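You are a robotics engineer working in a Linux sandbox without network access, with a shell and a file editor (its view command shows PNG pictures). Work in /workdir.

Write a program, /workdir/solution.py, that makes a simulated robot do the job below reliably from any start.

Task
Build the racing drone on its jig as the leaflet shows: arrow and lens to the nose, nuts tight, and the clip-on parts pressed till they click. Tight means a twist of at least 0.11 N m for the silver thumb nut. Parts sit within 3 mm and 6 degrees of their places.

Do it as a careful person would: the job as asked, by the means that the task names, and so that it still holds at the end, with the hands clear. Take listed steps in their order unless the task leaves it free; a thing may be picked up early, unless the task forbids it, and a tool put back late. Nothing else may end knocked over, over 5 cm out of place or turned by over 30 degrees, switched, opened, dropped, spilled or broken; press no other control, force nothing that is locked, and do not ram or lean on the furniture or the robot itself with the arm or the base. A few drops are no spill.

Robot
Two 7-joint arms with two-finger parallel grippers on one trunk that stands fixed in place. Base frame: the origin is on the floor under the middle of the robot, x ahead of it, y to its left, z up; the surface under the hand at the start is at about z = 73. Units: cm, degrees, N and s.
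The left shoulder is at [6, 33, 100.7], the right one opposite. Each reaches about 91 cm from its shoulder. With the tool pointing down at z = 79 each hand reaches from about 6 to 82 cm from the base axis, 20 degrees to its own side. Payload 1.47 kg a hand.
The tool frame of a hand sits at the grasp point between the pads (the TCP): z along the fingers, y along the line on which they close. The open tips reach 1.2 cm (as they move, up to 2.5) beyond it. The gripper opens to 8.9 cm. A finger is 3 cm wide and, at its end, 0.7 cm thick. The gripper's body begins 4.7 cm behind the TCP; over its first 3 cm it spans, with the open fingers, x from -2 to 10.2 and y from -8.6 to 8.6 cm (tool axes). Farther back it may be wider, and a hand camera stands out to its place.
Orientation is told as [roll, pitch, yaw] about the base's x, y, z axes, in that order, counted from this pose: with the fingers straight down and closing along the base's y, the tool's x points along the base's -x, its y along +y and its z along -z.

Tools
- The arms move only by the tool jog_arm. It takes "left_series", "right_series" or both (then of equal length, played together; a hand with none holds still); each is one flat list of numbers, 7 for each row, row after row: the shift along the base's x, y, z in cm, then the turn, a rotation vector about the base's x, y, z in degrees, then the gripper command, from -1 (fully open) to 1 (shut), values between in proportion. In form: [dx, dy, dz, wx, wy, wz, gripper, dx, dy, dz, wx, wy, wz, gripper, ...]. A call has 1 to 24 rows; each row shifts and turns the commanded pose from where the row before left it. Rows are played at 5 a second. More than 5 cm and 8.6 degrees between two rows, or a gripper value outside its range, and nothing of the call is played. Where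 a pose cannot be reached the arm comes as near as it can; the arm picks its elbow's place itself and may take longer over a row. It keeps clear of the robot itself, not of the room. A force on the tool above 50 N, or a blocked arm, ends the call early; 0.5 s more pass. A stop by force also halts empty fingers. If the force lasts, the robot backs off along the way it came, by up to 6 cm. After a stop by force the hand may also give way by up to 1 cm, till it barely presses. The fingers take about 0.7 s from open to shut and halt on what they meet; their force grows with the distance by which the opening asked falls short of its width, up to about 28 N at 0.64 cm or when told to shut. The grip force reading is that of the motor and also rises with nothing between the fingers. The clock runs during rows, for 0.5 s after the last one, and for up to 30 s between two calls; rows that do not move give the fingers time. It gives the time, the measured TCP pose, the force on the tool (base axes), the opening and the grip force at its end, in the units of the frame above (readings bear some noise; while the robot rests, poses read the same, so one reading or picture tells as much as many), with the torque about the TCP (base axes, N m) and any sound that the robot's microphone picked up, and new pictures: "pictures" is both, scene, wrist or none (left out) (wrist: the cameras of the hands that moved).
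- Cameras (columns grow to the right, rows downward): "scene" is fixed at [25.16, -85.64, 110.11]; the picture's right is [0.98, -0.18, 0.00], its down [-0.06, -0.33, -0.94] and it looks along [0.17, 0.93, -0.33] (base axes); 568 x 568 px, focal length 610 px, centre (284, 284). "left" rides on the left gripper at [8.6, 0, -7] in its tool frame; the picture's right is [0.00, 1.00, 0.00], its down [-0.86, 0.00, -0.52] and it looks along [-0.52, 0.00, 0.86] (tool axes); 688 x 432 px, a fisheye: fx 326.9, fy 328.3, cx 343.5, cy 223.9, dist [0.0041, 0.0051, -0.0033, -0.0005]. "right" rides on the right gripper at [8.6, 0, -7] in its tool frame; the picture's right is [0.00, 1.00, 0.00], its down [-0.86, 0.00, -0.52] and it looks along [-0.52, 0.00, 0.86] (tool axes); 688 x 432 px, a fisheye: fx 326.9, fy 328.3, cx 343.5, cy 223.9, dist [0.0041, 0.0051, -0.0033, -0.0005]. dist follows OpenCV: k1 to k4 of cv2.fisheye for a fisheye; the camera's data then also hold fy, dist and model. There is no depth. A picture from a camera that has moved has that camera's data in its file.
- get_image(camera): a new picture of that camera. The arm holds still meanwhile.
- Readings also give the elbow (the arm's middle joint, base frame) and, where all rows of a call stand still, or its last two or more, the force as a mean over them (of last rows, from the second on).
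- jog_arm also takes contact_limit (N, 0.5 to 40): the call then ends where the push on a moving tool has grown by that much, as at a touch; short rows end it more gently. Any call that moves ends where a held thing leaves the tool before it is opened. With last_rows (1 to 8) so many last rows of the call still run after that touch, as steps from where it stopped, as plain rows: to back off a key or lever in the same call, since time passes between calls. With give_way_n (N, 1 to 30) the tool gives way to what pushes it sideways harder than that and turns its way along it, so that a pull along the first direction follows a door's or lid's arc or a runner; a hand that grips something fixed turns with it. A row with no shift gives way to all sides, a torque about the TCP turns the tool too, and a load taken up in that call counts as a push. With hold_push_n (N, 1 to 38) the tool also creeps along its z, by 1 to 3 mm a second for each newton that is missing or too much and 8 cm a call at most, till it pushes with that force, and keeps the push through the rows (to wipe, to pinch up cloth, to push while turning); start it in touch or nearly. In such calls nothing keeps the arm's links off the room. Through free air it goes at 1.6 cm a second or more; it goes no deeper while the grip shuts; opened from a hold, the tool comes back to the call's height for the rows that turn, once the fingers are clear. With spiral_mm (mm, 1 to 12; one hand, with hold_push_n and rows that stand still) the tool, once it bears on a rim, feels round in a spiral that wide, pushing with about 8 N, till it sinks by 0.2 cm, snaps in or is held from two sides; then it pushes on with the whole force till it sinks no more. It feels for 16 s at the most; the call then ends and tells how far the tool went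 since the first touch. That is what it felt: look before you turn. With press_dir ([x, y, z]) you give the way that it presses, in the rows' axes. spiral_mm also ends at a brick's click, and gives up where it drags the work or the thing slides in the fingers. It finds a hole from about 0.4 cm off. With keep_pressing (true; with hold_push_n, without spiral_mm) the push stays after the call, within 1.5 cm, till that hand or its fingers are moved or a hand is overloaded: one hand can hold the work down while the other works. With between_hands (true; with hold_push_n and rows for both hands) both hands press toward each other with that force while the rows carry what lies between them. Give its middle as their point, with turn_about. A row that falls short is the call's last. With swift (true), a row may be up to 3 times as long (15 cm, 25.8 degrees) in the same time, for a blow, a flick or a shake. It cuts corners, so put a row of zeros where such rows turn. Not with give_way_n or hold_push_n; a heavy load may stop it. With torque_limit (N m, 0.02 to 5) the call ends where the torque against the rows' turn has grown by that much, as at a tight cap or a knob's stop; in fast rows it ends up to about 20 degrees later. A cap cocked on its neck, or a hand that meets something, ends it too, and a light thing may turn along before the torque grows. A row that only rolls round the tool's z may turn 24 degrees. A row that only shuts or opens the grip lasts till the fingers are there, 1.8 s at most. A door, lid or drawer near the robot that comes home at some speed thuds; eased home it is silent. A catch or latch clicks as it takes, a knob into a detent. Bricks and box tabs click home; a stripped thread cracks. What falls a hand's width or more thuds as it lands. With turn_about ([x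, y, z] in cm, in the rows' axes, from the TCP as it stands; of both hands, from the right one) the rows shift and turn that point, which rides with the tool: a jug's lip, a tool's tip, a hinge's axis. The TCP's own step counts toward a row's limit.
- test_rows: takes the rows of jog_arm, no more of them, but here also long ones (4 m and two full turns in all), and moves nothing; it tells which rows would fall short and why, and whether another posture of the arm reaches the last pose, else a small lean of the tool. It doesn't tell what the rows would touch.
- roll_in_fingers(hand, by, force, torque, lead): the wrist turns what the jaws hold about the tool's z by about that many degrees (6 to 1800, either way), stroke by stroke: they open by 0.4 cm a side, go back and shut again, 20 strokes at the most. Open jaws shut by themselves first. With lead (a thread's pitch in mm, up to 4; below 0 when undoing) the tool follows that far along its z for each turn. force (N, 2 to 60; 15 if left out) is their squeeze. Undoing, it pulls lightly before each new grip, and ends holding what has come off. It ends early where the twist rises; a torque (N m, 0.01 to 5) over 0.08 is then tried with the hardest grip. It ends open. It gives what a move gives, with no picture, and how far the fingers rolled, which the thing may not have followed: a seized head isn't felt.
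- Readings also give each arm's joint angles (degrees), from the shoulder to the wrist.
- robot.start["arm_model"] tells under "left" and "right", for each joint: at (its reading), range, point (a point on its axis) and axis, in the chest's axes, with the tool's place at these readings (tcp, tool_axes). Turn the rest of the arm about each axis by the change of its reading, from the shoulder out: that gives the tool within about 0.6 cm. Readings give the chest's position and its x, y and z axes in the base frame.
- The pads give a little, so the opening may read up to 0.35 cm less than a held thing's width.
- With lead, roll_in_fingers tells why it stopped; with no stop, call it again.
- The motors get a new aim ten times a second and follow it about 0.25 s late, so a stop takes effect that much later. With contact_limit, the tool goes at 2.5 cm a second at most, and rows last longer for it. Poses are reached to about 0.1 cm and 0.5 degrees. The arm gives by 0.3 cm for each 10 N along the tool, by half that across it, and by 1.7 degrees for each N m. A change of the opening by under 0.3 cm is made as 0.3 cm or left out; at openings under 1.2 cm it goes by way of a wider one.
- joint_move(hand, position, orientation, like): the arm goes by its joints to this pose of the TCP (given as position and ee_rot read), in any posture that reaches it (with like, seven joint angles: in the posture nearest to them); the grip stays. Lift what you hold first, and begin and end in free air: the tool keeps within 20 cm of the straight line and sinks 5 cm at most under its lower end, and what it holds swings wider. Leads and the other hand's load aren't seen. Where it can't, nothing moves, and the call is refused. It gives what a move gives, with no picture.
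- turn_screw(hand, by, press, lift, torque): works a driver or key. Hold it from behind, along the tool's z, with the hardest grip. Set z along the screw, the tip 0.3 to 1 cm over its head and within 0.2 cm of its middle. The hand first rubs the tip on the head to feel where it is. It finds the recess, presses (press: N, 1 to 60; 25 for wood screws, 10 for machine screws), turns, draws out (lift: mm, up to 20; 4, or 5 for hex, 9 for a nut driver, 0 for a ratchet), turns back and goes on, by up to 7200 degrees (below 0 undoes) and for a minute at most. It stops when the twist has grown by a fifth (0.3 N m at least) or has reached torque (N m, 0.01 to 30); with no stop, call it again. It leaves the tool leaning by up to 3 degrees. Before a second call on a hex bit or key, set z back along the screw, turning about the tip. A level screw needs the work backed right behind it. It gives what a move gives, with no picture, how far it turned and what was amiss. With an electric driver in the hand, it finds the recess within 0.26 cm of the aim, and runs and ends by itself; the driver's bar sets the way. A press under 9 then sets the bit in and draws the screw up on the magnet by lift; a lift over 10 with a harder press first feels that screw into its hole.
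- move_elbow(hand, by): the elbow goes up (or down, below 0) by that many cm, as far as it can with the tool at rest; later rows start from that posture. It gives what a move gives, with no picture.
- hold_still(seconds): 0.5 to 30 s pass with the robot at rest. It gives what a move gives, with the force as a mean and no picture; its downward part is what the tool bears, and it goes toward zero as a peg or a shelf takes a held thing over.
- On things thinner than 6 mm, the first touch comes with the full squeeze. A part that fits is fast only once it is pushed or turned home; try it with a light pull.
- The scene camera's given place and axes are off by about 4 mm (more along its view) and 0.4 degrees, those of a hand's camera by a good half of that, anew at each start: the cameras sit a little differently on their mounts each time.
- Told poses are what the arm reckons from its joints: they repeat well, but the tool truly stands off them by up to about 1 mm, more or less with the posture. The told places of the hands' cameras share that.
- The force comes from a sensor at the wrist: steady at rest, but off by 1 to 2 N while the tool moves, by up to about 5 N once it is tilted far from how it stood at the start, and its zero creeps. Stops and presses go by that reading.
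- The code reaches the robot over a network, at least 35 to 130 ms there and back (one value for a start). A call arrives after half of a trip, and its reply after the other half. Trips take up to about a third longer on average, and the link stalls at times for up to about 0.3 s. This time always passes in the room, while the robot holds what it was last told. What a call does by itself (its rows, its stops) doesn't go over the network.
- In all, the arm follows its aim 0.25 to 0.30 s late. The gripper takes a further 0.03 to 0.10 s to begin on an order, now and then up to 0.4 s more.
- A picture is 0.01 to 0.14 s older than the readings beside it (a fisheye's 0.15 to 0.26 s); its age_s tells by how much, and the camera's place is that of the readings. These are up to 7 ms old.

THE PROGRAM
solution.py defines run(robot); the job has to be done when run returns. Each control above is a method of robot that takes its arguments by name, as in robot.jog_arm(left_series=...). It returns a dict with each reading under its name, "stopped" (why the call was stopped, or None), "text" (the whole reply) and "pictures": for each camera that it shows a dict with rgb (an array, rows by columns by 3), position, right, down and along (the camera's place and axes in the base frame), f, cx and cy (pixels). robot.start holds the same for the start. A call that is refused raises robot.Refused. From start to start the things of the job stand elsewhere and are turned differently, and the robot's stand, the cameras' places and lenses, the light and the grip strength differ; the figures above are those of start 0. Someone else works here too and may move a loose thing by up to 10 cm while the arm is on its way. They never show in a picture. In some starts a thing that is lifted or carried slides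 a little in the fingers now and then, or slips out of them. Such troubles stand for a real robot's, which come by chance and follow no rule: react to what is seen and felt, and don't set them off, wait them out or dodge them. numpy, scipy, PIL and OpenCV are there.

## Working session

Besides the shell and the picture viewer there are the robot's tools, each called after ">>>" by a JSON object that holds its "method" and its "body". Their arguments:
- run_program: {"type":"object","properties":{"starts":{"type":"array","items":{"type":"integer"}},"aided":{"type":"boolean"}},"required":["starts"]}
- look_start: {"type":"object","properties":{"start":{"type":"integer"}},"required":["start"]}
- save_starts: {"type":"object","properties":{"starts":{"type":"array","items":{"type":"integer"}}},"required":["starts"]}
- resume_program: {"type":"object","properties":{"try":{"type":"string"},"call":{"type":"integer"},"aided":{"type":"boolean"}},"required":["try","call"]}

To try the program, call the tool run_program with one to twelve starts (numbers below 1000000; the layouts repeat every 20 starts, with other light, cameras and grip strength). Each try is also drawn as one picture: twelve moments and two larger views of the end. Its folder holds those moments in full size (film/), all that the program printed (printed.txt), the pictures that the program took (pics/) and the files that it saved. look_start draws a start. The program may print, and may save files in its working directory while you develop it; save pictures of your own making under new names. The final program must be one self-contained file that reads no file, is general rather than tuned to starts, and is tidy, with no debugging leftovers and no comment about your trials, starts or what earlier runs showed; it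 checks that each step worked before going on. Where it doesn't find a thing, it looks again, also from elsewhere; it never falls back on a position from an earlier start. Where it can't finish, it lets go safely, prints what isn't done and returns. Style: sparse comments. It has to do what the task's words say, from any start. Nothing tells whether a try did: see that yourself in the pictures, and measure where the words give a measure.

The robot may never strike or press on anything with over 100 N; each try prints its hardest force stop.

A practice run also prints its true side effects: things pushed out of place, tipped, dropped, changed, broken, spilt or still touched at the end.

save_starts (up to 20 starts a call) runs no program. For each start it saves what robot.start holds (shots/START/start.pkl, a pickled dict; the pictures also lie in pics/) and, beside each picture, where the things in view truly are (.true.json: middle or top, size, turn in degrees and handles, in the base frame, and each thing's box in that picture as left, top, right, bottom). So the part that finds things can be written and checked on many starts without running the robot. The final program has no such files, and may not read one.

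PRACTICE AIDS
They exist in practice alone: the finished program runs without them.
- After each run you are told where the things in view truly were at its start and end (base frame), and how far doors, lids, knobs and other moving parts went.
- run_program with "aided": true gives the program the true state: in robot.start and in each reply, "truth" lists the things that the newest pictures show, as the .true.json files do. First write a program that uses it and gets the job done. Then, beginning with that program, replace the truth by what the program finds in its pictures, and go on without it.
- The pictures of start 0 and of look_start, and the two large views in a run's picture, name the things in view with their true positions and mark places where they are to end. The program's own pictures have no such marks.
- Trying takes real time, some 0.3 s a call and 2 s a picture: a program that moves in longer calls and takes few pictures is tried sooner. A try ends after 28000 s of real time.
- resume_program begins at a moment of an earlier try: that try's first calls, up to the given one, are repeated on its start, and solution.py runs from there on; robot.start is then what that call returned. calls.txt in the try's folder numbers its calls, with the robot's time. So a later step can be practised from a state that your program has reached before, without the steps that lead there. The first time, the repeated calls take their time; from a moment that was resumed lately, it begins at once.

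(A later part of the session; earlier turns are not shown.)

```bash
cd /workdir; sed -n 372,405p src/a_core.py; cat src/e_plan.py
```

```text
    axes = [np.arange(-round(r / s), round(r / s) + 1) * s if r else [0.0] for r, s in spans]
    grid = np.stack(np.meshgrid(*axes, indexing='ij'), -1).reshape(-1, 6)
    total = np.concatenate([sum(o.scores(part, width) for o in outlines)
                            for part in np.array_split(grid, len(grid) // 1500 + 1)])
    reach = np.array([r or 1.0 for r, _ in spans])
    return grid[(total * (1 - 0.03 * ((grid / reach) ** 2).sum(1))).argmax()]


def flat(reach, turn):
    return [reach, reach, 0, 0, 0, turn]


class Fit:
    """The pose at which a shape's edges match the views, near a guess that is good to about sigma."""

    def __init__(self, shape, views, guess, sigma, screens=lambda view: (), start=None, reaches=(4, 3, 2.5, 2, 2, 2)):
        T = guess if start is None else start
        weight = np.r_[1 / np.asarray(sigma, float) ** 2, 1 / 0.3 ** 2]
        swell = 0.0
        self.T, self.cov = T, np.diag(np.square(sigma))
        self.support = self.likeness = self.count = 0.0
        for turn, reach in enumerate(reaches):
            if turn % 3 == 0:
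                self.outlines = [o for o in (Outline(v, shape, T, screens(v)) for v in views) if len(o.points)]
                if not self.outlines:
                    return
            for o in self.outlines:
                o.place(T)
            gaps, worth = np.hstack([o.measure(reach) for o in self.outlines])
            A = np.vstack([np.c_[o.slope, o.tone != TONES.index('any')] for o in self.outlines])
            prior = np.r_[offset(T, guess), 0]
            d = np.r_[np.zeros(6), swell]
            for _ in range(5):
                w = worth / (1 + ((gaps - A @ d) / (0.3 * reach)) ** 2) ** 2 * 0.6


# ---------------------------------------------------------------- grips

LEANS = (0, 10, -10, 20, -20, 32, -32)


class Grip:
    """A hold on a lying part, with the finger tips at this point. A direct one takes the part straight to its place
    or, if it has fallen over, into a better way to lie; the others only serve to fetch it.
    release is the hand's pose where it lets go of a fallen part, in the frame of the part as it will then lie."""

    def __init__(self, width, tips, yaw, pitch, direct):
        self.width, self.pitch, self.direct, self.release, self.cost = width, pitch, direct, None, abs(pitch) / 5
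        self.T = pose(tips, tool(yaw, pitch)) @ pose((0, 0, -tip_reach(width)))


def grips(width, x, z, yaws, steepest, low=None, pitches=LEANS):
    """Grips with the tips at (x, 0, z), direct up to the steepest lean. Leaning tips keep their lower corner at z or,
    on a round part, reach as far down its side as low allows."""
    out = []
    for yaw, pitch in product(yaws, pitches):
        edge = np.sign(pitch) * tool(yaw, pitch)[:, 0]
        corner, inset = z, 1.5
        if low is not None and pitch:
            corner = max(low, z - 1.5 * edge[2])
            inset = max((z - corner) / edge[2], 0.7)
        out.append(Grip(width, [x, 0, corner + inset * edge[2]] + (1.5 - inset) * edge, yaw, pitch, abs(pitch) <= steepest))
    return out


def righting_grips(kind, centre, width):
    """Grips on a fallen part that close along the axis about which it has to be turned.
    The turn may stop short by a few degrees, which the part then falls by itself."""
    out, tips, lying = [], fingers(width).corners, [Thing(kind, kind.lies)]
    for yaw, pitch in product((0, 180), LEANS + (44, 56)):
        options = []
        for depth, aside in product((0.8, 0.5, 0.3, 0), (0, -0.15, 0.4, -0.4, 0.9, -0.9)):
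            place = carry(kind.lies, centre) + tool(yaw, pitch) @ [aside, 0, depth]
            T = Grip(width, place, yaw, pitch, False).T
            if carry(T, tips)[:, 2].min() < 0.03 or hand_clearance(T, width + 0.6, lying)[0] < 0.05:
                continue
            for short in np.sign(T[1, 1]) * np.array([0, 12, 22]):
                release = inv(kind.lies) @ T @ pose(turn=rot(Y * short))
                part, tip, body = (carry(kind.better.lies @ release, points)[:, 2].min()
                                   for points in (carry(inv(T), kind.lying_shape.corners), tips, BODY.corners))
                grip = Grip(width, place, yaw, pitch, part < tip + 1.2 and body > min(part, tip) + 1.1)
                grip.release = release
                grip.cost += 12 * max(part - tip, 0) + abs(short) / 4 + 10 * (0.8 - depth) ** 2 + abs(aside)
                options.append(grip)
        out += sorted(options, key=lambda grip: (not grip.direct, grip.cost))[:1]
    return out


def flipping_grips(kind, width, near, far, sides, slope):
    """Grips on a flat part that lies upside down, with the finger tips about the near end, for each of its sides.
    The hand can't turn it right over, but leans it on its far end, from where it falls the right way up."""
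    out = []
    leaning = pose((far, 0, 0), rot(-Y * slope)) @ pose((-far, 0, 0))
    for side, (x, yaw, pitch) in product(range(sides), ((-1.3, 0, 56), (0, 0, 0), (0, 180, 0))):
        grip, = grips(width, x, 0.06, [yaw], 56 if pitch else -1, pitches=[pitch])
        T = near @ grip.T
        grip.T, grip.release = pose(turn=360 * side / sides) @ T, leaning @ inv(kind.lies) @ T
        out.append(grip)
    return out


def hand_clearance(T, gap, things):
    """How far the fingers, and how far the hand's body, stay from the things."""
    out = []
    for part in (fingers(gap), BODY):
        least = 9.0
        for thing in things:
            between, shape = inv(T) @ thing.T, thing.kind.shape
            if norm(between[:3, 3]) < thing.kind.radius + (14 if part is not BODY else 24):
                least = min(least, part.clearance(carry(between, shape.cloud)).min(),
                            shape.clearance(carry(inv(between), part.corners)).min())
        out.append(least)
    return out


QUARTERS = (0, 90, 180, 270)
GRIPS = {
    CLAMP: grips(5.49, 0, 0.03, QUARTERS, 0), CLAMP_ON_BLOCK: grips(5.49, 0, 0.85, QUARTERS, 0),
    SPEED: grips(4.09, 0, 0.06, QUARTERS, 0), FLIGHT: grips(4.09, 0, 0.06, QUARTERS, 0),
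    POD: grips(2.6, 0, 1.0, (0, 180), 10),
    DECK: grips(5.49, 0, 2.0, (0, 180), 0), NUT: grips(1.77, 0, 0.6, range(0, 360, 30), 0, 0.08),
    BATTERY: grips(2.9, 0, 1.5, (0, 180), 10) + grips(7.38, 0, 1.5, (90, 270), -1),
    ANTENNA: grips(1.8, -2.0, 0.55, (0, 180), -1) + grips(1.45, 0.9, 0.2, [0], 56, pitches=(50, 56))}
for _kind in ARMS.values():
    GRIPS[_kind] = (grips(1.47, 3.5, 0.08, [0], 20) + grips(1.47, 3.5, 0.08, [180], -1)
                    + grips(2.7, MOTOR, 1.0, (45, 90, 135, 225, 270, 315), -1, 0.55))
for _kind in PROPELLERS.values():
    GRIPS[_kind] = grips(1.36, 0, 0.82, range(0, 360, 30), 20, 0.78)


# The sides that a part may fall on, each righted by way of the one before it, and where and how wide it is held.
FALLS = [*((arm, [side], (MOTOR, 0, 1.46), 2.7, colour) for colour, arm in ARMS.items() for side in (Y, -Y)),
         (NUT, [X - Z, X, Z], (0, 0, 0.82), 1.77, 'odd'),
         *((POD, [side], (0.5, 0, 1.4), 2.95, 'orange') for side in (Y, -Y)),
         *((POD, sides, (0, 0, 1.3), 2.6, 'orange') for sides in ([X - Z], [-X, Z])),
         (DECK, [Y], (0, 0, 2.93), 8.3, 'dark'), (DECK, [X, Z], (-POST, 0, 2.93), 6.78, 'dark'),
         (BATTERY, [X], (0, 0, 1.5), 2.9, 'yellow')]
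for _kind, _sides, _centre, _width, _colour in FALLS:
    for _side in _sides:
        _kind = fallen_kind(_kind, _side, _centre, _colour)
        GRIPS[_kind] = righting_grips(_kind, _centre, _width)
        if _kind.better in ARMS.values():
            _bar = carry(_kind.lies, (3.7, 0, 0.36)) * [1, 1, 0.3]
            GRIPS[_kind] += [Grip(0.72, _bar, yaw, 0, False) for yaw in (90, 270)]
_kind = rolled_kind(BATTERY, (0, 0, 1.5))
GRIPS[_kind] = righting_grips(_kind, (0, 0, 1.5), 7.38) + grips(3.0, 0, 1.5, (90, 270), -1)
for _grip in GRIPS[_kind]:
    # Only then does the camera see a flank, which tells the way to roll it.
    _grip.direct &= _grip.pitch < 0
for _colour, _sweep in (('red', -8.5), ('blue', 8.5)):
    _spots = [(colour, points + 0.5 * Z) for colour, points in PROPELLERS[_colour].spots]
    _kind = upturned_kind(PROPELLERS[_colour], 120, _spots)
    GRIPS[_kind] = flipping_grips(_kind, 1.5, pose((5, 0, 0), _sweep), -3.2, 3, 66)
for _board, _colour in ((SPEED, 'green'), (FLIGHT, 'purple')):
    _spots = [(_colour, dots([-0.6, 0, 0.6], [-1.5, 1.5], 0.5)), ('dark', dots([-1, 0, 1], [-0.5, 0.5], 0.5)),
              ('-' + _colour, dots([-1, 0, 1], [-0.5, 0.5], 0.5)), _board.spots[-1]]
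    _kind = upturned_kind(_board, 180, _spots)
    GRIPS[_kind] = flipping_grips(_kind, 4.09, pose((1.56, 0, 0)), -2.05, 4, 71)


def rests(name, fallen=False):
    """The ways in which this part may lie; it is set down in the first."""
    return [kind for kind in GRIPS if kind.name == name and (fallen or kind.better is None)]


class Step:
    """One part's place, told in the frame of the jig or of the part that an earlier step, the host, put in.
    Above that place the part meets posts, pins or a rim at the entries, and a clip or thread at stop."""

    def __init__(self, kind, place, yaw, entries, stop=0.0, clips=False, host=None):
        self.kind, self.stop, self.clips, self.host = kind, stop, clips, host
        self.part, self.regrips, self.roomy = None, 0, {}
        self.entries = [z - place[2] for z in entries]
        period = 30 if kind is NUT or kind in PROPELLERS.values() else 90 if kind is ANTENNA else kind.period
        self.goals = [pose(place, yaw + float(angle)) for angle in range(0, 360, period)]


def leaflet_steps():
    colours, both = ('blue', 'red') * 2, (POST_TIP, PIN_TIP)
    stack, rim = PLATE_TOP + 0.9, PLATE_TOP + SOCKET_DEPTH
    arms = [Step(ARMS[colours[k]], (a * POST, b * POST, PLATE_TOP + 0.03), 45 + 90 * k, both)
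            for k, (a, b) in enumerate(CORNERS)]
    deck = Step(DECK, (0, 0, stack), 0, [POST_TIP, POST_TIP - 2.8])
    return arms + [
        Step(CLAMP, (0, 0, stack - 0.3), 0, both),
        Step(SPEED, (0, 0, stack), 0, [PIN_TIP]),
        Step(FLIGHT, (0, 0, stack + 0.8), 0, [PIN_TIP]),
        Step(ANTENNA, (TAIL_SOCKET, 0, PLATE_TOP + 0.03), 0, [rim], 0.17, True),
        Step(POD, (NOSE_SOCKET, 0, PLATE_TOP + 0.03), 0, [rim], 0.15, True),
        deck,
        *(Step(NUT, (a * POST, b * POST, stack + 3.05), 0, [POST_TIP], 0.6) for a, b in CORNERS),
        Step(BATTERY, (0, 0, 3.1), 0, [3.5], 0.16, True, deck),
        *(Step(PROPELLERS[colour], (MOTOR, 0, 2.29), 0, [SHAFT_TIP], 0.22, True, arm)
          for colour, arm in zip(colours, arms))]
```

```bash
cd /workdir; sed -n 1,330p src/f_task.py
```

```text
# ---------------------------------------------------------------- the job

LOOSE = [0.5, 0.5, 0.5, 1, 1, 3]
HIGH, CLEAR = 14.0, 9.5
NUT_TORQUE, NUT_PITCH = 0.16, 0.8
SEARCH = [(0, 0), (1, 0), (-1, 0), (0.5, 0.9), (-0.5, -0.9), (-0.5, 0.9), (0.5, -0.9), (2, 0), (-2, 0)]


class Bench:
    def __init__(self, robot):
        self.readings = dict(robot.start)
        self.hands = [Hand(robot, self.readings, side) for side in ('left', 'right')]
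        self.active = None
        self.level = 73.0
        self.table = self.jig = None
        self.loose, self.built, self.fixed, self.tried, self.upset = [], [], [], [], set()
        self.steps = leaflet_steps()

    # ------------------------------------------------------------ getting about

    def park(self, hand):
        return pose([22, 60 * np.sign(hand.shoulder[1]), self.level + 36], tool(180))

    def use(self, hand):
        if self.active not in (None, hand):
            self.swing(self.active, self.park(self.active))
        self.active = hand

    def height(self, T, bulk):
        return carry(T, bulk)[:, 2].min() - self.level

    def raised(self, T, bulk, height=CLEAR):
        """The pose, or the nearest above it at which all of the bulk is this high over the table."""
        return shifted(T, Z * max(0.0, height - self.height(T, bulk)))

    def leaflet_room(self, T, bulk):
        return 9.0 if self.table is None else self.table.leaflet.clearance(carry(T, bulk)).min()

    def route(self, hand, start, goal, bulk, height=CLEAR):
        """Up, across and down to the goal, round or over the leaflet."""
        up, over = self.raised(start, bulk, height), self.raised(goal, bulk, height)
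        back = [shifted(T, -heading(hand.bearing(T)) * max(hand.distance(T) - 40, 0)) for T in (up, over)]
        high = [self.raised(T, bulk, height + 24) for T in (up, over)]
        for via in ([], back[:1], back[1:], back, high):
            stops = [up] + via + [over]
            across = [self.raised(T, bulk, height) for a, b in zip(stops, stops[1:]) for T in hand.path(a, b)]
            if all(self.leaflet_room(T, bulk) > 2.0 for T in across[:-1]):
                break
        poses = hand.path(start, up) + [up] if up[2, 3] > start[2, 3] + 0.3 else []
        return poses + across + ([over] + hand.path(over, goal) if over[2, 3] > goal[2, 3] + 0.01 else [])

    def travel(self, hand, goal, height=CLEAR):
        if not hand.follow(self.route(hand, hand.aim, goal, hand.bulk(), height), rest=2):
            raise Trouble('the arm was stopped on its way')

    def swing(self, hand, goal):
        """Takes the empty hand to a pose high over the table, by its joints where that way is clear."""
        self.use(hand)
        bulk = hand.bulk()
        if self.height(hand.T, bulk) < HIGH - 0.7:
            hand.go(self.raised(hand.aim, bulk, HIGH))
        first, last = hand.read('joint angles'), hand.posture(goal)
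        way = [] if last is None else [hand.forward(q)[0] for q in np.linspace(first, last, 14)]
        if way and all(self.leaflet_room(T, bulk) > 3 and self.height(T, bulk) > 11 for T in way):
            if hand.jump(goal):
                return
        self.travel(hand, goal, HIGH)

    def look_down(self, hand, spot, height):
        """A picture with the spot well in view, clear of the fingers."""
        for yaw, pitch in ((180, 15), (180, 31), (135, 15), (225, 15), (90, 15), (270, 15)):
            R = tool(yaw, pitch)
            T = pose(np.r_[spot[:2], self.level + height] - R @ CAMERA, R)
            if hand.posture(T) is not None and hand.distance(T) > 17 and self.leaflet_room(T, hand.bulk()) > 1:
                self.swing(hand, T)
                return hand.look()
        return None

    def look_aslant(self, spot):
        hand = self.nearest(spot)
        return self.look_down(hand, spot + 9 * Y, 22) or self.look_down(hand, spot - 9 * Y, 22)

    def nearest(self, spot):
        return min(self.hands, key=lambda hand: norm((hand.shoulder - spot)[:2]))

    # ------------------------------------------------------------ looking

    def screens(self, view, things=(), load=None):
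        out = [(fingers(view.gap), view.tcp, 0.12)] + [(t.kind.shape, t.T, 0.08) for t in things]
        return out + ([(load.kind.shape, view.tcp @ load.T, 0.12)] if load else [])

    def match(self, shape, view, guess, sigma, spans, screens=()):
        """Fits the shape after a search that reaches as far as spans along and about the guess's axes."""
        start, spans = guess, np.array(spans, float)
        for scale, width in ((1.0, 2.5), (0.25, 1.2)):
            outline = Outline(view, shape, start, screens, 250)
            if len(outline.points):
                start = nudged(start, search([outline], np.c_[spans, spans / ([7] * 3 + [4] * 3)] * scale, width))
        return Fit(shape, [view], guess, sigma, lambda _: screens, start)

    def find_jig(self):
        for x, y in ((52, 8), (40, 8), (64, 8), (52, 30), (52, -15)):
            view = self.look_down(self.nearest(np.array([x, y, 0])), (x, y), 42)
            found = sightings([view], self.level, [JIG]) if view else []
            if found and found[0].score > 0.4:
                self.jig = Thing(JIG, self.match(JIG.shape, view, found[0].T, [1, 1, 0.02, 0.01, 0.01, 5],
                                                 flat(0.8, 6), self.screens(view)).T)
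                return
        raise Trouble('the jig is not to be seen')

    def feel_table(self, hand):
        """The table's height beside the jig, as this arm reckons it."""
        space = self.table.space(self.others(None))
        places = np.dstack([self.table.xy, np.full(space.shape, self.level)])[::4, ::4][space[::4, ::4] > 3]
        hand.order, bulk = 1.5, hand.bulk(1.5)
        tried = []
        for place in sorted(places, key=lambda p: norm(p - self.jig.place) + 0.3 * hand.distance(pose(p))):
            T = self.raised(pose(place, tool(hand.bearing(pose(place)) + 180)), bulk, 0)
            if any(norm(place - p) < 6 for p in tried) or self.room(hand, T, 1.5, self.others(None)) < 1:
                continue
            self.swing(hand, self.raised(T, bulk, HIGH))
            hand.go(shifted(T, Z * 4.5))
            touched = hand.lower(6, [4, 4.5, 5, 5.5], 3)
            level = self.level + self.height(hand.T, hand.bulk())
            hand.go(self.raised(T, bulk, HIGH))
            tried.append(place)
            if (touched and level < self.level + 0.3) or len(tried) > 2:
                return level
        return self.level

    def calibrate(self, hand):
        """Finds how the camera sits on the hand, from the jig seen from several sides and from its own fingers."""
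        jig = pose([*self.jig.place[:2], self.feel_table(hand)], yaw_of(self.jig.T))
        hand.open(WIDEST)
        views = []
        for twist, pitch in ((-135, 0), (-70, 20), (0, 0), (0, 40), (70, 20), (135, 0)):
            R = tool(hand.bearing(jig) + 180 + twist, pitch)
            T = pose(carry(jig, [0, 0, 2]) - R @ (CAMERA + 23 * rot(Y * 10) @ SIGHT), R)
            T = self.raised(T, hand.bulk(), HIGH)
            if hand.reaches(T) and self.leaflet_room(T, hand.bulk()) > 2:
                self.swing(hand, T)
                views.append(hand.look())
        hand.jig, told = jig, hand.mount
        for reach in (0.8, 0.2):
            fits = [(v, self.match(JIG.shape, v, hand.jig, LOOSE, flat(reach, 2), self.screens(v)), None, [0.04, 0.06])
                    for v in views]
            fits += [(v, self.match(fingers(v.gap), v, v.tcp, [0.1] * 3 + [0.3] * 3, flat(0.15, 0)), v.tcp, [0.07, 0.2])
                     for v in views if reach < 0.5]
            terms = [(v.tcp @ told, inv(v.cam) @ fit.T, known,
                      np.linalg.inv(np.linalg.cholesky(fit.cov + np.diag(np.repeat(noise, 3) ** 2))))
                     for v, fit, known, noise in fits if fit.support > 0.45]

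            def misses(x):
                return np.hstack([weight @ offset(nudged(cam, x[:6]) @ seen, nudged(jig, x[6:]) if at is None else at)
                                  for cam, seen, at, weight in terms] + [x / ([0.3] * 6 + [1, 1, 0.02, 0.03, 0.03, 2])])

            x = least_squares(misses, np.zeros(12), loss='soft_l1', diff_step=1e-4).x
            hand.mount, hand.jig = nudged(told, x[:6]), nudged(jig, x[6:] * [1, 1, 1, 0, 0, 1])
            self.note('cal', hand.side, len(terms), x[:6], hand.jig[:3, 3], jig[2, 3].round(2), np.sqrt(np.mean(misses(x) ** 2)).round(2))

    def survey(self):
        """Looks over the whole table, and from other places too if that doesn't show all the parts still to go in."""
        wanted = Counter(step.kind.name for step in self.steps if step.part is None)
        kinds = [kind for name in wanted for kind in rests(name)]
        views, found = [], []
        rounds = ([(11, -36), (-13, -36), (-13, -12), (11, -12), (11, 12), (-13, 12), (-13, 36), (11, 36)],
                  [(0, 46), (18, 24), (-2, 24), (-20, 24), (-20, 0), (19, 0), (18, -24), (-2, -24), (-20, -24), (0, -46)])
        for spots, height in zip(rounds, (42, 34)):
            spots = carry(self.jig.T, np.c_[spots, np.zeros(len(spots))])
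            new = [self.look_down(self.nearest(spot), spot, height) for spot in spots]
            new = [view for view in new if view]
            views += new
            if self.table is None:
                self.table = Table(views, self.level, self.jig.T)
            self.table.update(views)
            found = sorted(found + sightings(new, self.level, kinds), key=lambda t: -t.score)
            self.loose = self.table.sort_out(found, wanted, [self.jig] + self.built)
            for thing in self.loose:
                self.note('refine', thing, self.refine(thing.view, thing, 0.8))
            for name in self.upset & set(wanted):
                self.find_fallen(name, wanted[name], views)
            if sum(thing.score > 0.5 for thing in self.loose) == sum(wanted.values()):
                break
        self.note('survey', len(self.loose), 'of', sum(wanted.values()), len(views))

    def find_fallen(self, name, count, views):
        """Looks closely at what may be such a part, however it lies, until all of them are found."""
        doubtful = [t for t in self.loose if t.kind.name == name and t.score < 0.7]
        self.loose = [t for t in self.loose if t not in doubtful]
        missing = count - sum(t.kind.name == name for t in self.loose)
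        found = doubtful + sightings(views, self.level, rests(name, True)[1:]) if missing else []
        for thing in self.table.sort_out(found, {name: 5}, self.others(None)):
            view = missing and self.look_aslant(thing.middle)
            if view and self.spot(view, thing) and self.table.sort_out([thing], {name: 1}, self.others(None)):
                self.loose.append(Thing(thing.kind, thing.T))
                missing -= 1

    def start(self):
        for hand in self.hands:
            hand.open(WIDEST)
            if not hand.jump(self.park(hand)):
                self.travel(hand, self.park(hand))
        self.find_jig()
        self.survey()
        for hand in self.hands[::-1]:
            self.calibrate(hand)
        self.jig.T = nudged(self.hands[0].jig, offset(self.hands[0].jig, self.hands[1].jig) / 2)
        self.level = self.table.level = self.jig.T[2, 3]
        for thing in self.loose:
            thing.T = shifted(thing.T, Z * (self.level - thing.place[2]))
            self.refine(thing.view, thing, 0.5)
            thing.view = None

    # ------------------------------------------------------------ choosing a grip

    def effort(self, hand, T):
        return max(abs(hand.distance(T) - 46) - 12, 0) / 6 + max(abs(hand.twist(T)) - 100, 0) / 25

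    def room(self, hand, T, gap, things):
        """The fingers' clearance at this pose; below 0 if the hand can't get there."""
        bulk = hand.bulk(gap)
        if not (hand.reaches(T) and hand.reaches(self.raised(T, bulk))) or self.leaflet_room(T, bulk) < 1.0:
            return -1.0
        if self.height(T, BODY.corners) < 1.0:
            return -1.0
        tips, body = hand_clearance(T, gap, things)
        return tips if body > 0.5 else -1.0

    def others(self, thing):
        return [t for t in self.loose + self.fixed + self.built + [self.jig] if t is not thing]

    def pick_cost(self, hand, thing, grip):
        """How awkward it is to take the thing with this grip; None if that can't be done."""
        tries = sum(h is hand and g is grip and norm(place - thing.place) < 2 for h, g, place in self.tried)
        room = self.room(hand, thing.lying @ grip.T, grip.width + 1.0, self.others(thing))
        return None if room < 0.1 or tries > 1 else 4 * max(0.8 - room, 0) + tries

    def overhang(self, thing, T):
        """What it costs that the thing, at this pose, reaches out over parts that are still to be picked up."""
        points = carry(T, thing.kind.shape.cloud)[:, None, :2]
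        gaps = [np.linalg.norm(points - t.cloud[:, :2], axis=-1).min() for t in self.loose
                if t is not thing and norm(t.place - T[:3, 3]) < t.kind.radius + thing.kind.radius + 4]
        return 3 * max(0, 3 - min(gaps, default=3))

    def has_room(self, hand, grip, step, T):
        """Whether the hand can be at this pose to put the step's part in."""
        key = hand, grip, T.tobytes()
        if key not in step.roomy:
            step.roomy[key] = self.room(hand, T, grip.width + 0.4, self.built + [self.jig]) > -0.3
        return step.roomy[key]

    def holds(self, thing, direct):
        """The hands and grips that can take the thing, the easiest first."""
        holds = [(self.effort(hand, thing.lying @ grip.T) + grip.cost, hand, grip)
                 for hand in self.hands for grip in GRIPS[thing.kind] if grip.direct or not direct]
        holds = [(cost, self.pick_cost(hand, thing, grip), hand, grip) for cost, hand, grip in holds]
        holds = [(cost + extra, hand, grip, None) for cost, extra, hand, grip in holds if extra is not None]
        return sorted(holds, key=lambda hold: hold[0])

    def choose(self, thing, step):
        """The easiest (cost, hand, grip, goal) that takes the thing straight to its place or rights it, or None."""
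        if thing.kind.better:
            return next(iter(self.holds(thing, True)), None)
        base = step.host.part.T if step.host else self.jig.T
        options, overhangs = [], [self.overhang(thing, base @ goal) for goal in step.goals]
        for hand, grip in product(self.hands, (g for g in GRIPS[thing.kind] if g.direct)):
            pick = thing.lying @ grip.T
            effort, twist = self.effort(hand, pick) + abs(grip.pitch) / 3, hand.twist(pick)
            for goal, overhang in zip(step.goals, overhangs):
                put = base @ goal @ inv(thing.kind.lies) @ grip.T
                cost = effort + self.effort(hand, put) + overhang + abs(twist - hand.twist(put)) / 300
                options.append((cost, hand, grip, goal, put))
        best, extra = None, {}
        for cost, hand, grip, goal, put in sorted(options, key=lambda o: o[0]):
            if best and cost >= best[0]:
                break
            if (hand, grip) not in extra:
                extra[hand, grip] = self.pick_cost(hand, thing, grip)
            if extra[hand, grip] is None or (best and cost + extra[hand, grip] >= best[0]):
                continue
            if self.has_room(hand, grip, step, put):
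                best = cost + extra[hand, grip], hand, grip, goal
        return best

    def clearing(self, hand, thing, grip, kind, step):
        """Where on the bare table the hand can lay the thing down as this kind, if possible so that it can go in
        from there: the thing as it will lie, and the hand's pose."""
        others, righting = self.others(thing), kind is thing.kind.better
        space = self.table.space(others)
        places = np.dstack([self.table.xy, np.full(space.shape, self.level)])[::8, ::8][space[::8, ::8] > 2.5]
        middle = kind.lying_shape.cloud.mean(0) * [1, 1, 0]
        held = grip.release if righting else inv(thing.kind.lies) @ grip.T
        bulk = np.vstack([fingers(grip.width).corners, carry(inv(grip.T), thing.kind.lying_shape.corners)])
        costs = [abs(hand.distance(pose(p)) - 46) + 0.6 * norm(p - self.jig.place) for p in places]
        tried = []
        for place in places[np.argsort(costs)]:
            if len(tried) > 25 or any(norm(place - p) < 5 for p in tried):
                continue
            things = [Thing(kind, pose(place, float(yaw)) @ pose(-middle) @ kind.lies) for yaw in range(0, 360, 45)]
            things = [t for t in things if space[tuple(self.table.cells(t.cloud).T)].min() > 1.5
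                      and self.table.leaflet.clearance(t.cloud).min() > 3 and self.table.within(t.cloud[:, :2], 4).all()]
            tried += [place] if things else []
            options = []
            for laid in things:
                T = self.raised(shifted(laid.T @ held, -Z * self.height(laid.T @ held, bulk)), BODY.corners, 1.1)
                body = carry(T, BODY.cloud)
                beneath = self.table.cells(body[body[:, 2] < self.level + 3])
                if space[tuple(beneath.T)].all() and self.room(hand, T, grip.width + 1.0, others) > 0.5:
                    choice = self.choose(laid, step)
                    if choice or righting:
                        options.append(((choice[0] if choice else 99) + self.effort(hand, T), laid, T))
            if options:
                return min(options, key=lambda o: o[0])[1:]
        return None

    # ------------------------------------------------------------ taking a part

    def spot(self, view, thing, reach=4.0):
        """Updates a loose thing's pose from a close view; tells whether it is still there."""
        upset = thing.kind.name in self.upset
        plan = Plan([view], self.level, thing.place, thing.kind.radius * (1 + upset) + reach + 2, 0.12)
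        options = [(0, thing)]
        for kind in rests(thing.kind.name, upset):
            found = [t for yaw in np.arange(0.0, kind.period, 7.5)
                     for t in plan.find(kind, 0.25, [yaw]) if norm(t.middle - thing.middle) < reach]
            for t in found:
                t.score -= 0.05 * norm(t.middle - thing.middle)
            found = sorted(found, key=lambda t: -t.score)[:36 if upset else 12]
```

```bash
cd /workdir; sed -n 331,630p src/f_task.py; cat dev/h_base.py dev/h_e2.py dev/h_t0.py dev/h_t3.py
```

```text
            found = [t for t in found if t.score > 0.6 * found[0].score]
            if kind.better and kind is thing.kind:
                found.append(Thing(kind, thing.T))
            fits = [(self.refine(view, t, 0.8), t) for t in found]
            options += sorted(fits, key=lambda fit: fit[0] + 0.5 * fit[1].score)[-1:]
        support, best = max(options, key=lambda fit: fit[0] + 0.04 * (fit[1].kind is thing.kind))
        self.note('spot', best, support, options)
        if support > 0.4:
            was = yaw_of(thing.lying)
            thing.T = pose(best.place, was + wrap(yaw_of(best.lying) - was, best.kind.period)) @ best.kind.lies
            thing.kind = best.kind
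        return support > 0.4

    def refine(self, view, thing, reach):
        """Fits a lying thing's edges to the view; returns the share of them that match."""
        kind = thing.kind
        fit = self.match(kind.lying_shape, view, thing.lying, [reach, reach, 0.03, 0.1, 0.1, 6],
                         flat(reach, 0 if kind.period == 1 else 8), self.screens(view))
        if fit.support > 0.3:
            thing.T = pose(fit.T[:3, 3], yaw_of(fit.T)) @ kind.lies
        if kind.name not in self.upset:
            return fit.support
        return fit.likeness + (0.25 * lettering(view, thing.T) if kind.name == BATTERY.name else 0)

    def note(self, *args):
        pass

    def pick(self, hand, thing, grip, target):
        """Takes the thing, for the hand to go on to the target; returns False if a close look calls for another plan."""
        planned = Thing(thing.kind, thing.T)
        try:
            self.swing(hand, self.raised(thing.lying @ grip.T, hand.bulk(WIDEST), HIGH))
        except Trouble:
            self.tried += [(hand, grip, thing.place)] * 2
            raise
        if hand.gap < WIDEST - 0.3:
            hand.open(WIDEST)
        if not self.spot(hand.look(), thing):
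            raise Trouble(f'the {thing.kind.name} is no longer where it was')
        change = offset(planned.lying, thing.lying)
        if thing.kind is not planned.kind or norm(change[:3]) > 1.0 or abs(change[5]) > 15:
            return False
        self.tried.append((hand, grip, thing.place))
        T = thing.lying @ grip.T
        hand.order = gap = min(grip.width + 1.0, WIDEST)
        bulk = hand.bulk(gap)
        loaded = np.vstack([bulk, carry(inv(T), thing.cloud)])
        if not hand.can_follow(hand.path(hand.aim, T) + self.route(hand, T, target, loaded)):
            self.tried.append(self.tried[-1])
            return False
        if not hand.settle(self.raised(T, bulk, max(4.2, thing.cloud[:, 2].max() - self.level + 0.8)), within=0.1):
            raise Trouble('the hand met something')
        floor, rise = shifted(T, -Z * self.height(T, bulk)), 0.0
        if min(hand_clearance(floor, gap, self.others(None))) > 0.05:
            depth = hand.aim[2, 3] - floor[2, 3]
            hand.lower(depth + 0.45, [depth], 3)
            rise = hand.T[2, 3] - floor[2, 3]
            self.note('touch', hand, rise, offset(floor, hand.T))
            if rise > 0.3:
                raise Trouble('the fingers met something')
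        elif hand.lower(hand.aim[2, 3] - T[2, 3], [], 3):
            raise Trouble('the fingers met something')
        hand.go(shifted(T, Z * rise))
        load = Thing(thing.kind, inv(shifted(hand.T, -Z * rise)) @ thing.T)
        hand.shut()
        self.note('grip', hand, load.T, inv(grip.T) @ thing.kind.lies)
        slack = 2 if thing.kind.better else 1
        if abs(hand.gap - grip.width) > 0.25 * slack or self.see_load(hand.look(), load) > 0.5 * slack:
            raise Trouble(f'the grip on the {thing.kind.name} is amiss')
        self.loose.remove(thing)
        self.table.vacate(thing)
        if thing.kind is CLAMP_ON_BLOCK:
            self.fixed = [Thing(BLOCK, thing.lying)]
        hand.load, hand.width, load.home = load, grip.width, (thing, T)
        return True

    def see_load(self, view, load, margin=0.22):
        """Finds how the part sits in the fingers now; returns by about how many cm that has changed.
        A large change has to match the picture better than a small one by the margin."""
        middle = pose((0, 0, tip_reach(view.gap) - 0.5))
        shape = Shape().add(load.kind.shape, inv(middle) @ load.T)
        guess, screens = view.tcp @ middle, self.screens(view)
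        near = self.match(shape, view, guess, [0.12, 0.1, 0.04, 0.5, 0.6, 1.5], flat(0.3, 1.5), screens)
        wide = self.match(shape, view, guess, [0.6, 0.1, 0.6, 0.7, 8, 1.5], [1.0, 0, 1.0, 0, 12, 0], screens)
        self.note('load', near, offset(guess, near.T), wide, offset(guess, wide.T))
        fit = wide if wide.support > near.support + margin else near
        if fit.support < 0.25:
            return 9.0
        load.T = inv(view.tcp) @ fit.T @ inv(middle) @ load.T
        if load.kind is ANTENNA:
            # Its round head may roll between the fingers.
            spins = [Fit(load.kind.shape, [view], view.tcp @ load.T @ pose(turn=float(angle)), [0.03] * 3 + [0.2, 0.2, 3],
                         lambda _: screens) for angle in range(-30, 31, 5)]
            load.T = inv(view.tcp) @ max(spins, key=lambda spin: spin.support).T
        change = offset(guess, fit.T)
        return norm(change[[0, 2]]) + abs(change[4]) / 25

    def put_down(self, hand, thing, T):
        """Sets the load down with the hand at this pose, where it is to lie as this thing."""
        T = self.raised(T, hand.bulk(), 0)
        self.travel(hand, shifted(T, Z * 4))
        hand.lower(4 + min(1, self.height(T, BODY.corners) - 0.6), [4], 4)
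        if hand.T[2, 3] > T[2, 3] + 0.9:
            self.table.bare &= ~self.table.footprint([thing])
            raise Trouble(f"the {thing.kind.name} won't go down on the table")
        self.let_go(hand)
        self.loose.append(thing)

    def let_go(self, hand):
        hand.open(max(hand.gap, hand.width) + 0.6 if hand.order == 0 else hand.gap)
        hand.go(self.raised(hand.aim, hand.bulk(), CLEAR + 1), rest=2)
        hand.open(WIDEST)

    def move(self, thing, kind, step):
        """Lays the thing down elsewhere as this kind; tells whether there was a way to."""
        for _, hand, grip, _ in self.holds(thing, kind is thing.kind.better)[:4]:
            place = self.clearing(hand, thing, grip, kind, step)
            if place:
                self.note('fetch', thing.kind.name, hand.side, grip.pitch, thing.place, place[0].place, kind is thing.kind.better)
                if self.pick(hand, thing, grip, place[1]):
                    self.put_down(hand, *place)
                return True
        return False

    def prepare(self, thing, step):
        """Rights a thing that can't go straight in, or moves it to a better place; tells whether there was a way to."""
        kinds = [thing.kind.better, thing.kind] if thing.kind.better else rests(thing.kind.name)[:1]
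        return any(self.move(thing, kind, step) for kind in kinds)

    # ------------------------------------------------------------ putting a part in

    def see_base(self, hand, view, step):
        """The pose of the jig or part that takes this step's part, as this view shows it."""
        jig = self.match(JIG.shape, view, hand.jig, [0.12, 0.12, 0.08, 0.12, 0.12, 0.2], flat(0.2, 0),
                         self.screens(view, self.built, hand.load))
        self.note('jig', jig, offset(hand.jig, jig.T))
        if step.host is None:
            return jig.T
        host = step.host.part
        guess = jig.T @ inv(self.jig.T) @ host.T
        fit = self.match(host.kind.shape, view, guess, [0.06, 0.06, 0.03, 0.3, 0.3, 0.6], flat(0.15, 0),
                         self.screens(view, [t for t in self.built if t is not host], hand.load))
        self.note('host', fit, offset(guess, fit.T))
        return fit.T

    def insert(self, hand, step, goal):
        """Lowers the held part over its post or into its socket and presses it home; returns its place as seen."""
        entry, name, held = step.entries[0], step.kind.name, hand.load.T
        seat = (hand.jig @ inv(self.jig.T) @ step.host.part.T if step.host else hand.jig) @ goal

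        def over(height):
            return seat @ pose((0, 0, height)) @ inv(hand.load.T)

        def left():
            return carry(inv(seat) @ hand.T, hand.load.T[:3, 3])[2]

        hover = entry + max(2.0, norm(split_turn(over(0))[1]) / 6)
        self.travel(hand, over(hover))
        upright = norm(split_turn(over(0))[1]) < 20
        for attempt, (ahead, aside) in enumerate(SEARCH):
            view = hand.look()
            slide = self.see_load(view, hand.load, 0.1 if attempt and step.kind is not NUT else 0.22)
            room = self.room(hand, over(0), hand.width + 0.4, self.built + [self.jig])
            if slide > (0.18 if step.regrips < 2 else 5) or (room < -0.5 and norm(offset(held, hand.load.T)[3:]) > 4):
                step.regrips += 1
                raise Trouble(f'the {name} has slid in the fingers')
            seat = self.see_base(hand, view, step) @ goal
            across = hand.T[:3, 1] * [1, 1, 0]
            hand.settle(shifted(over(entry + 0.5), 0.13 * (ahead * np.cross(across, Z) + aside * across)),
                        hand.load.T[:3, 3])
            self.note('aligned', offset(seat, hand.T @ hand.load.T))
            clicks, start = hand.clicks, left()
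            hand.lower(start + 0.45, [start - z for z in step.entries + [step.stop]], 5)
            self.note('lowered', offset(seat, hand.T @ hand.load.T), hand.force)
            on_rim = upright and (step.clips or attempt > 1)
            if step.stop + (0.07 if step.clips else 0.2) < left() < entry + (0.2 if on_rim else -0.08):
                hand.feel_in()
                self.note('felt', offset(seat, hand.T @ hand.load.T), hand.force)
                if left() > step.stop + 0.15:
                    hand.lower(left() + 0.45, [left() - step.stop], 8)
            if step.clips and left() < max(step.stop + 0.15, (step.stop + entry) / 2):
                for force in (15, 24, 33):
                    if hand.clicks == clicks:
                        hand.press(force)
                        self.note('pressed', force, hand.clicks - clicks, offset(seat, hand.T @ hand.load.T), hand.force)
                hand.press(2)
            if hand.clicks > clicks if step.clips else left() < step.stop + 0.2:
                return seat
            hand.go(shifted(hand.aim, Z * (entry + 0.6 - left())))
            hand.go(over(hover), rest=2)
        raise Trouble(f"the {name} won't go on")

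    def screw(self, hand):
        """Runs the nut down its thread, until it twice won't turn under more than the twist that is asked for."""
        hand.load, rolled, stops = None, 0.0, 0
        while stops < 2 and rolled < 4000:
            reply = hand.call('roll_in_fingers', hand=hand.side, by=60 if stops else 1800, force=15,
                              torque=NUT_TORQUE, lead=NUT_PITCH)
            hand.aim, hand.order = hand.T, hand.gap
            rolled += max(reply.get('fingers rolled', 0), 30)
            stops = stops + 1 if 'twist' in (reply['stopped'] or '') else 0
        self.note('rolled', rolled)
        return stops == 2

    def is_in_place(self, hand, kind, seat):
        for turn in (0, 60, -60):
            if turn:
                T = self.raised(pose(seat[:3, 3], rot(Z * turn) @ tool(hand.bearing(seat) + 180)), hand.bulk(), HIGH)
                self.travel(hand, T)
            view = hand.look()
            fit = self.match(kind.shape, view, seat, [0.3, 0.3, 0.2, 1, 1, 3], flat(0.5, 4), self.screens(view, self.built))
            miss = offset(seat, fit.T)
            self.note('check', fit, miss)
            if fit.support > 0.3 and norm(miss[:3]) < 0.4 and abs(miss[5]) < 6:
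                return True
        return False

    def install(self, step):
        """Puts one of the step's parts in, or else moves one to a place from which that can be done."""
        name = step.kind.name
        things = sorted((t for t in self.loose if t.kind.name == name), key=lambda t: norm(t.place - self.jig.place))
        for thing in things:
            choice = not thing.kind.better and self.choose(thing, step)
            if choice:
                break
        else:
            if not any(self.prepare(thing, step) for thing in things):
                raise Trouble(f'no {name} is within reach')
            return
        _, hand, grip, goal = choice
        self.note('step', name, hand.side, grip.pitch)
        target = (step.host.part.T if step.host else self.jig.T) @ goal
        if not self.pick(hand, thing, grip, target @ inv(thing.kind.lies) @ grip.T):
            return
        seat = self.insert(hand, step, goal)
        fast = step.kind is not NUT or self.screw(hand)
        self.let_go(hand)
        if not (self.is_in_place(hand, step.kind, seat) and fast):
            raise Trouble(f"the {name} doesn't sit as it should")
        step.part = Thing(step.kind, target)
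        self.built.append(step.part)

    def set_aside(self, hand):
        """Puts a held part back where it was taken; tells whether it lies there as before."""
        try:
            if hand.load:
                self.put_down(hand, *hand.load.home)
                return True
        except Trouble as trouble:
            print(trouble)
        if hand.load:
            hand.lower(self.height(hand.T, hand.bulk()) + 1, [], 4)
        self.let_go(hand)
        return False

    def complete(self, step):
        self.tried, troubles = [], Counter()
        for _ in range(16):
            try:
                self.install(step)
            except Trouble as trouble:
                print(trouble)
                self.note('TROUBLE', trouble)
                troubles[str(trouble)] += 1
                self.upset.add(step.kind.name)
                known = self.set_aside(self.active)
                if troubles[str(trouble)] > 4:
                    break
                if not known:
                    self.survey()
            if step.part:
                return
        raise Trouble(f'the {step.kind.name} could not be put in')

    def finish(self):
        if self.active:
            self.set_aside(self.active)
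            self.swing(self.active, self.park(self.active))


def run(robot):
    bench = Bench(robot)
    try:
        bench.start()
        for step in bench.steps:
            bench.complete(step)
    except Trouble as trouble:
        print(trouble)
    try:
        bench.finish()
    except Trouble as trouble:
        print(trouble)
    missing = [step.kind.name for step in bench.steps if step.part is None]
    print('Not done: ' + ', '.join(missing) if missing else 'The drone is built.')
import pickle, time, io, sys, traceback
np.set_printoptions(precision=2,suppress=True,linewidth=190)
PICS=[]; TAG=['']; CALLS=[0]
LOG=open('log.txt','w')
def say(*a):
    s=' '.join(str(x) for x in a); LOG.write('# '+s+'\n'); LOG.flush()
def look(self):
    p=self.robot.get_image(camera=self.side)['pictures'][self.side]; CALLS[0]+=1
    p=dict(p,tcp=self.T[:3,3],R=self.T[:3,:3],gap=self.gap,hand=self.side,tag=TAG[0],mount=self.mount.copy(),q=self.read('joint angles'),call=CALLS[0],load=self.load and (self.load.kind.name,self.load.T.copy())); PICS.append(p)
    v=View(p,self); v.index=len(PICS)-1; LOG.write('%d pic %d\n'%(CALLS[0],v.index))
    return v
Hand.look=look; Hand.force=property(lambda s:s.read("force"))
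_call=Hand.call
def call(self,name,**k):
    try: r=_call(self,name,**k); CALLS[0]+=1
    except Trouble as e:
        say('REFUSED',name,str(e)[:300]); raise
    LOG.write('%d %s %s %s -> %s %s F%s M%s gap %.2f %s\n'%(CALLS[0],self.side,name,{a:(b if 'series' not in a else len(b)//7) for a,b in k.items() if a not in('like','orientation','position','hand')},self.T[:3,3],self.read('ee_rot'),self.force,self.read('moment'),self.gap,(r.get('stopped') or '')[:200].replace('; the commanded pose now lies on the row\'s line, as far along as the tool got','').replace('the force on the tool changed by as much as was asked','TOUCH')))
    t=[l for l in r['text'].split('\n') if l and not l.startswith(('left_','right_','chest','clock','stopped in')) and 'joints allow' not in l]
    if name=='roll_in_fingers' or 'heard' in r['text']: t.append(str({k:v for k,v in r.items() if not k.startswith(('left','right','chest','text','pic'))}))
    if t: LOG.write('    '+' | '.join(t)[:600]+'\n')
    LOG.flush()
    return r
Hand.call=call
def note(self,what,*a):
    if what=='refine': LOG.write('  refine %s %.2f sup %.2f %s %.1f\n'%(key(a[0].kind),a[0].score,a[1],a[0].place,yaw_of(a[0].lying)))
    elif what=='spot': say('spot',key(a[0].kind),'score %.2f sup %.2f'%(a[0].score,a[1]),a[0].place,'%.1f'%yaw_of(a[0].lying),*(['%s:%.2f/%.2f'%(key(o[1].kind).split('#')[-1],o[0],o[1].score) for o in a[2][1:]] if a[0].kind.name in self.upset else []))
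    elif what=='touch': say('touch %.2f'%a[1],a[2])
    elif what=='grip': say('grip gap %.2f'%a[0].gap,offset(a[2],a[1]))
    else: say(what,*['sup %.2f/%d'%(x.support,x.count) if isinstance(x,Fit) else x for x in a])
Bench.note=note
def key(k): return k.name+('' if k not in GRIPS or rests(k.name)[0] is k else '#%d'%rests(k.name,True).index(k))
def kinds():
    ks=[v for v in globals().values() if isinstance(v,Kind)]+list(ARMS.values())+list(PROPELLERS.values())
    return {key(k):k for k in ks+list(GRIPS)}
def dump(b,name):
    th=lambda t:(key(t.kind),t.T,t.score)
    d=dict(upset=b.upset,calls=CALLS[0],readings={k:v for k,v in b.readings.items() if k!='pictures'},level=b.level,jig=b.jig.T,active=b.active and b.active.side,
      loose=[th(t) for t in b.loose],built=[th(t) for t in b.built],fixed=[th(t) for t in b.fixed],parts=[b.built.index(s.part) if s.part else None for s in b.steps],
      table={k:(v.solids if k=='leaflet' else v) for k,v in vars(b.table).items()},
      hands=[{k:(v and th(v) if k=='load' else v) for k,v in vars(h).items() if k not in('robot','readings','reply')} for h in b.hands])
    pickle.dump(d,open(name,'wb')); say('STATE',name,'call',CALLS[0])
def undump(robot,name):
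    d=pickle.load(open(name,'rb')); K=kinds(); th=lambda t:Thing(K[t[0]],t[1],t[2])
    b=object.__new__(BENCH); b.readings=d['readings']; b.level=d['level']; b.jig=Thing(JIG,d['jig']); b.hands=[]; CALLS[0]=d['calls']
    if robot: b.readings.update({k:v for k,v in robot.start.items() if k!='pictures'})
    for hd in d['hands']:
        h=Hand.__new__(Hand); vars(h).update(hd); h.robot=robot; h.readings=b.readings; h.load=hd['load'] and th(hd['load']); b.hands.append(h)
    b.active=next((h for h in b.hands if h.side==d['active']),None)
    if robot:
        for h in b.hands: h.aim=h.T; h.order=h.gap
        b.active=max(b.hands,key=lambda h:norm(h.T[:3,3]-b.park(h)[:3,3]))
    b.loose,b.built,b.fixed=[[th(t) for t in d[k]] for k in('loose','built','fixed')]
    b.steps=leaflet_steps(); b.tried=[]; b.upset=d.get('upset',set())
    for s,i in zip(b.steps,d['parts']): s.part=None if i is None else b.built[i]
    b.table=Table.__new__(Table); vars(b.table).update(d['table']); L=Shape(); L.solids=d['table']['leaflet']; b.table.leaflet=L
    return b
BENCH=Bench
RESUME=None; UPTO=19
_B=Bench; _start=Bench.start; _complete=Bench.complete; _run=run
def start(self):
    if not RESUME: _start(self); dump(self,'s0.pkl')
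def complete(self,step):
    i=self.steps.index(step)
    if step.part or i>=UPTO: return
    _complete(self,step); dump(self,'s%d.pkl'%(i+1))
Bench.start=start; Bench.complete=complete
def run(robot):
    global Bench
    t0=time.time()
    if RESUME: Bench=lambda robot:undump(robot,RESUME)
    try: _run(robot)
    except Exception: print(traceback.format_exc()[-500:]); say('CRASH',traceback.format_exc())
    finally:
        import resource; say('RSS',resource.getrusage(resource.RUSAGE_SELF).ru_maxrss//1024,'cpu %.0f'%time.process_time()); pickle.dump(PICS,open('pics.pkl','wb'))
def look(self,_l=Hand.look):
    g=self.robot.get_image; box=[]
    class R:
        Refused=self.robot.Refused
        def get_image(s,**k): r=g(**k); box.append(r); return r
    keep=self.robot; self.robot=R()
    try: v=_l(self)
    finally: self.robot=keep
    tr=box[0].get('truth') or []
    tr=tr.get('things',[]) if isinstance(tr,dict) else tr
    PICS[-1]['truth']=tr
    for x in tr:
        if WATCH[0] and WATCH[0] in str(x.get('name')) and (x.get('tilt',0)>5): LOG.write('  truth %s %s yaw %s tilt %s\n'%(x['name'],x.get('centre'),x.get('yaw'),x.get('tilt')))
    return v
WATCH=[None]; Hand.look=look

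def recover(b,name,where,n=5):
    step=next(s for s in b.steps if s.kind.name==name); b.upset.add(name); b.tried=[]
    for _ in range(n):
        ts=[t for t in b.loose if t.kind.name==name and (t.kind.better or norm((t.middle-where)[:2])<9)]
        if not ts: say('NOT FOUND'); b.survey(); continue
        t=min(ts,key=lambda t:norm(t.middle-where)-50*bool(t.kind.better))
        try:
            ok=b.spot(b.look_aslant(t.middle),t); say('NOW',key(t.kind),ok)
            if not ok: raise Trouble('lost')
            if not t.kind.better: return
            if not b.prepare(t,step): say('NO WAY'); return
            where=b.loose[-1].middle
        except Trouble as e:
            say('TROUBLE',e)
            if not b.set_aside(b.active): b.survey()
def tumble(b,thing,gs,end,h):
    name=thing.kind.name; step=next(s for s in b.steps if s.kind.name==name); WATCH[0]=name.split()[-1]; b.tried=[]
    for _ in range(4):
        opts=[(b.effort(hd,thing.lying@g.T),hd,g) for hd in b.hands for g in gs if b.pick_cost(hd,thing,g) is not None]
        if not opts:
            say('NO GRIP, moving'); b.move(thing,rests(name)[0],step); thing=b.loose[-1]; continue
        _,hand,grip=min(opts,key=lambda o:o[0])
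        others=b.others(thing); space=b.table.space(others)
        places=np.dstack([b.table.xy,np.full(space.shape,b.level)])[::6,::6][space[::6,::6]>7]
        bulk=np.vstack([hand.bulk(grip.width),carry(inv(grip.T),thing.kind.lying_shape.corners)]); best=[]
        for p in sorted(places,key=lambda p:abs(hand.distance(pose(p))-44)+.3*norm(p-b.jig.place))[:25]:
            for yaw in range(0,360,45):
                T=pose(p,tool(yaw,end))@pose((0,0,-2)); T=shifted(T,Z*(h-b.height(T,bulk))); T=b.raised(T,BODY.corners,1.2); body=carry(T,BODY.cloud)
                if space[tuple(b.table.cells(body[body[:,2]<b.level+4]).T)].all() and b.room(hand,T,grip.width+2,others)>.3: best.append((b.effort(hand,T),T))
            if best: break
        T=min(best,key=lambda o:o[0])[1]
        if b.pick(hand,thing,grip,T): break
    else: return None
    say('UPSET',name,grip.pitch,end,T[:3,3],'drop %.1f'%b.height(T,carry(hand.load.T,thing.kind.shape.corners)))
    b.travel(hand,shifted(T,Z*3)); hand.lower(3,[],6); hand.open(hand.width+1); b.let_go(hand)
    return carry(T,[0,0,2])*[1,1,0]+Z*b.level
def first(b,name): return min((t for t in b.loose if t.kind.name==name and not t.kind.better),key=lambda t:norm(t.place-[45,0,73]))
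def show(b,where):
    for d in (9*Y,-9*Y,-9*X):
        if b.look_down(b.nearest(where),where+d,22): say('SHOW',len(PICS)-1,*where.round(1))

def run(robot):
    b=Bench(robot)
    for s in b.steps:
        if s.host: s.host=None; s.goals=[pose((0,0,7))@g for g in s.goals]
    def prop(name):
        t=first(b,name); gs=[]
        for a in (0.,120.,240.):
            g,=grips(1.45,-0.7,0.05,[0],56,pitches=[56]); g.T=pose(turn=a)@pose((5,0,0),8.5 if 'red' in name else -8.5)@g.T; gs.append(g)
        w=tumble(b,t,gs,-58,0.1); b.upset.add(name); b.survey(); recover(b,name,w)
    def board(name):
        gs=[]
        for a in QUARTERS:
            g,=grips(4.09,0.26,0.06,[0],56,pitches=[56]); g.T=pose(turn=float(a))@g.T; gs.append(g)
        w=tumble(b,first(b,name),gs,-53,0.1); b.upset.add(name); b.survey(); recover(b,name,w)
    def deck(name):
        gs=[]
        for a in (0.,180.):
            g,=grips(6.78,2.0,2.2,[0],56,pitches=[56]); g.T=pose(turn=a)@g.T; gs.append(g)
        w=tumble(b,first(b,name),gs,-60,0.2); b.upset.add(name); b.survey(); recover(b,name,w,7)
    def battery(name):
        w=tumble(b,first(b,name),grips(7.38,0,0.4,(90,270),0,pitches=[-32]),50,0.2); b.upset.add(name); b.survey(); recover(b,name,w,7)
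    try:
        b.start(); dump(b,'s0.pkl')
        for f,name in ((battery,'battery'),(board,'speed board'),(board,'flight board'),(deck,'deck')):
            try: f(name)
            except Exception:
                say('CRASH',traceback.format_exc()); b.set_aside(b.active); b.survey()
        b.finish()
    finally: pickle.dump(PICS,open('pics.pkl','wb'))
_let=lettering
def lettering(view,T):
    r=_let(view,T)
    if r:
        light=sample(view.logs,view.pixels(carry(T,dots(np.arange(-3,3,0.1),[-0.4,-0.25,0.25,0.4,-0.95,-0.8,0.8,0.95],3)))).mean(-1).reshape(-1,2,4)
        LOG.write('  let %d f%.2f %s\n'%(view.index,unit(view.eye-carry(T,3*Z))@T[:3,2],np.abs(light[3:]-light[:-3]).mean((0,2))*100))
    return r
```

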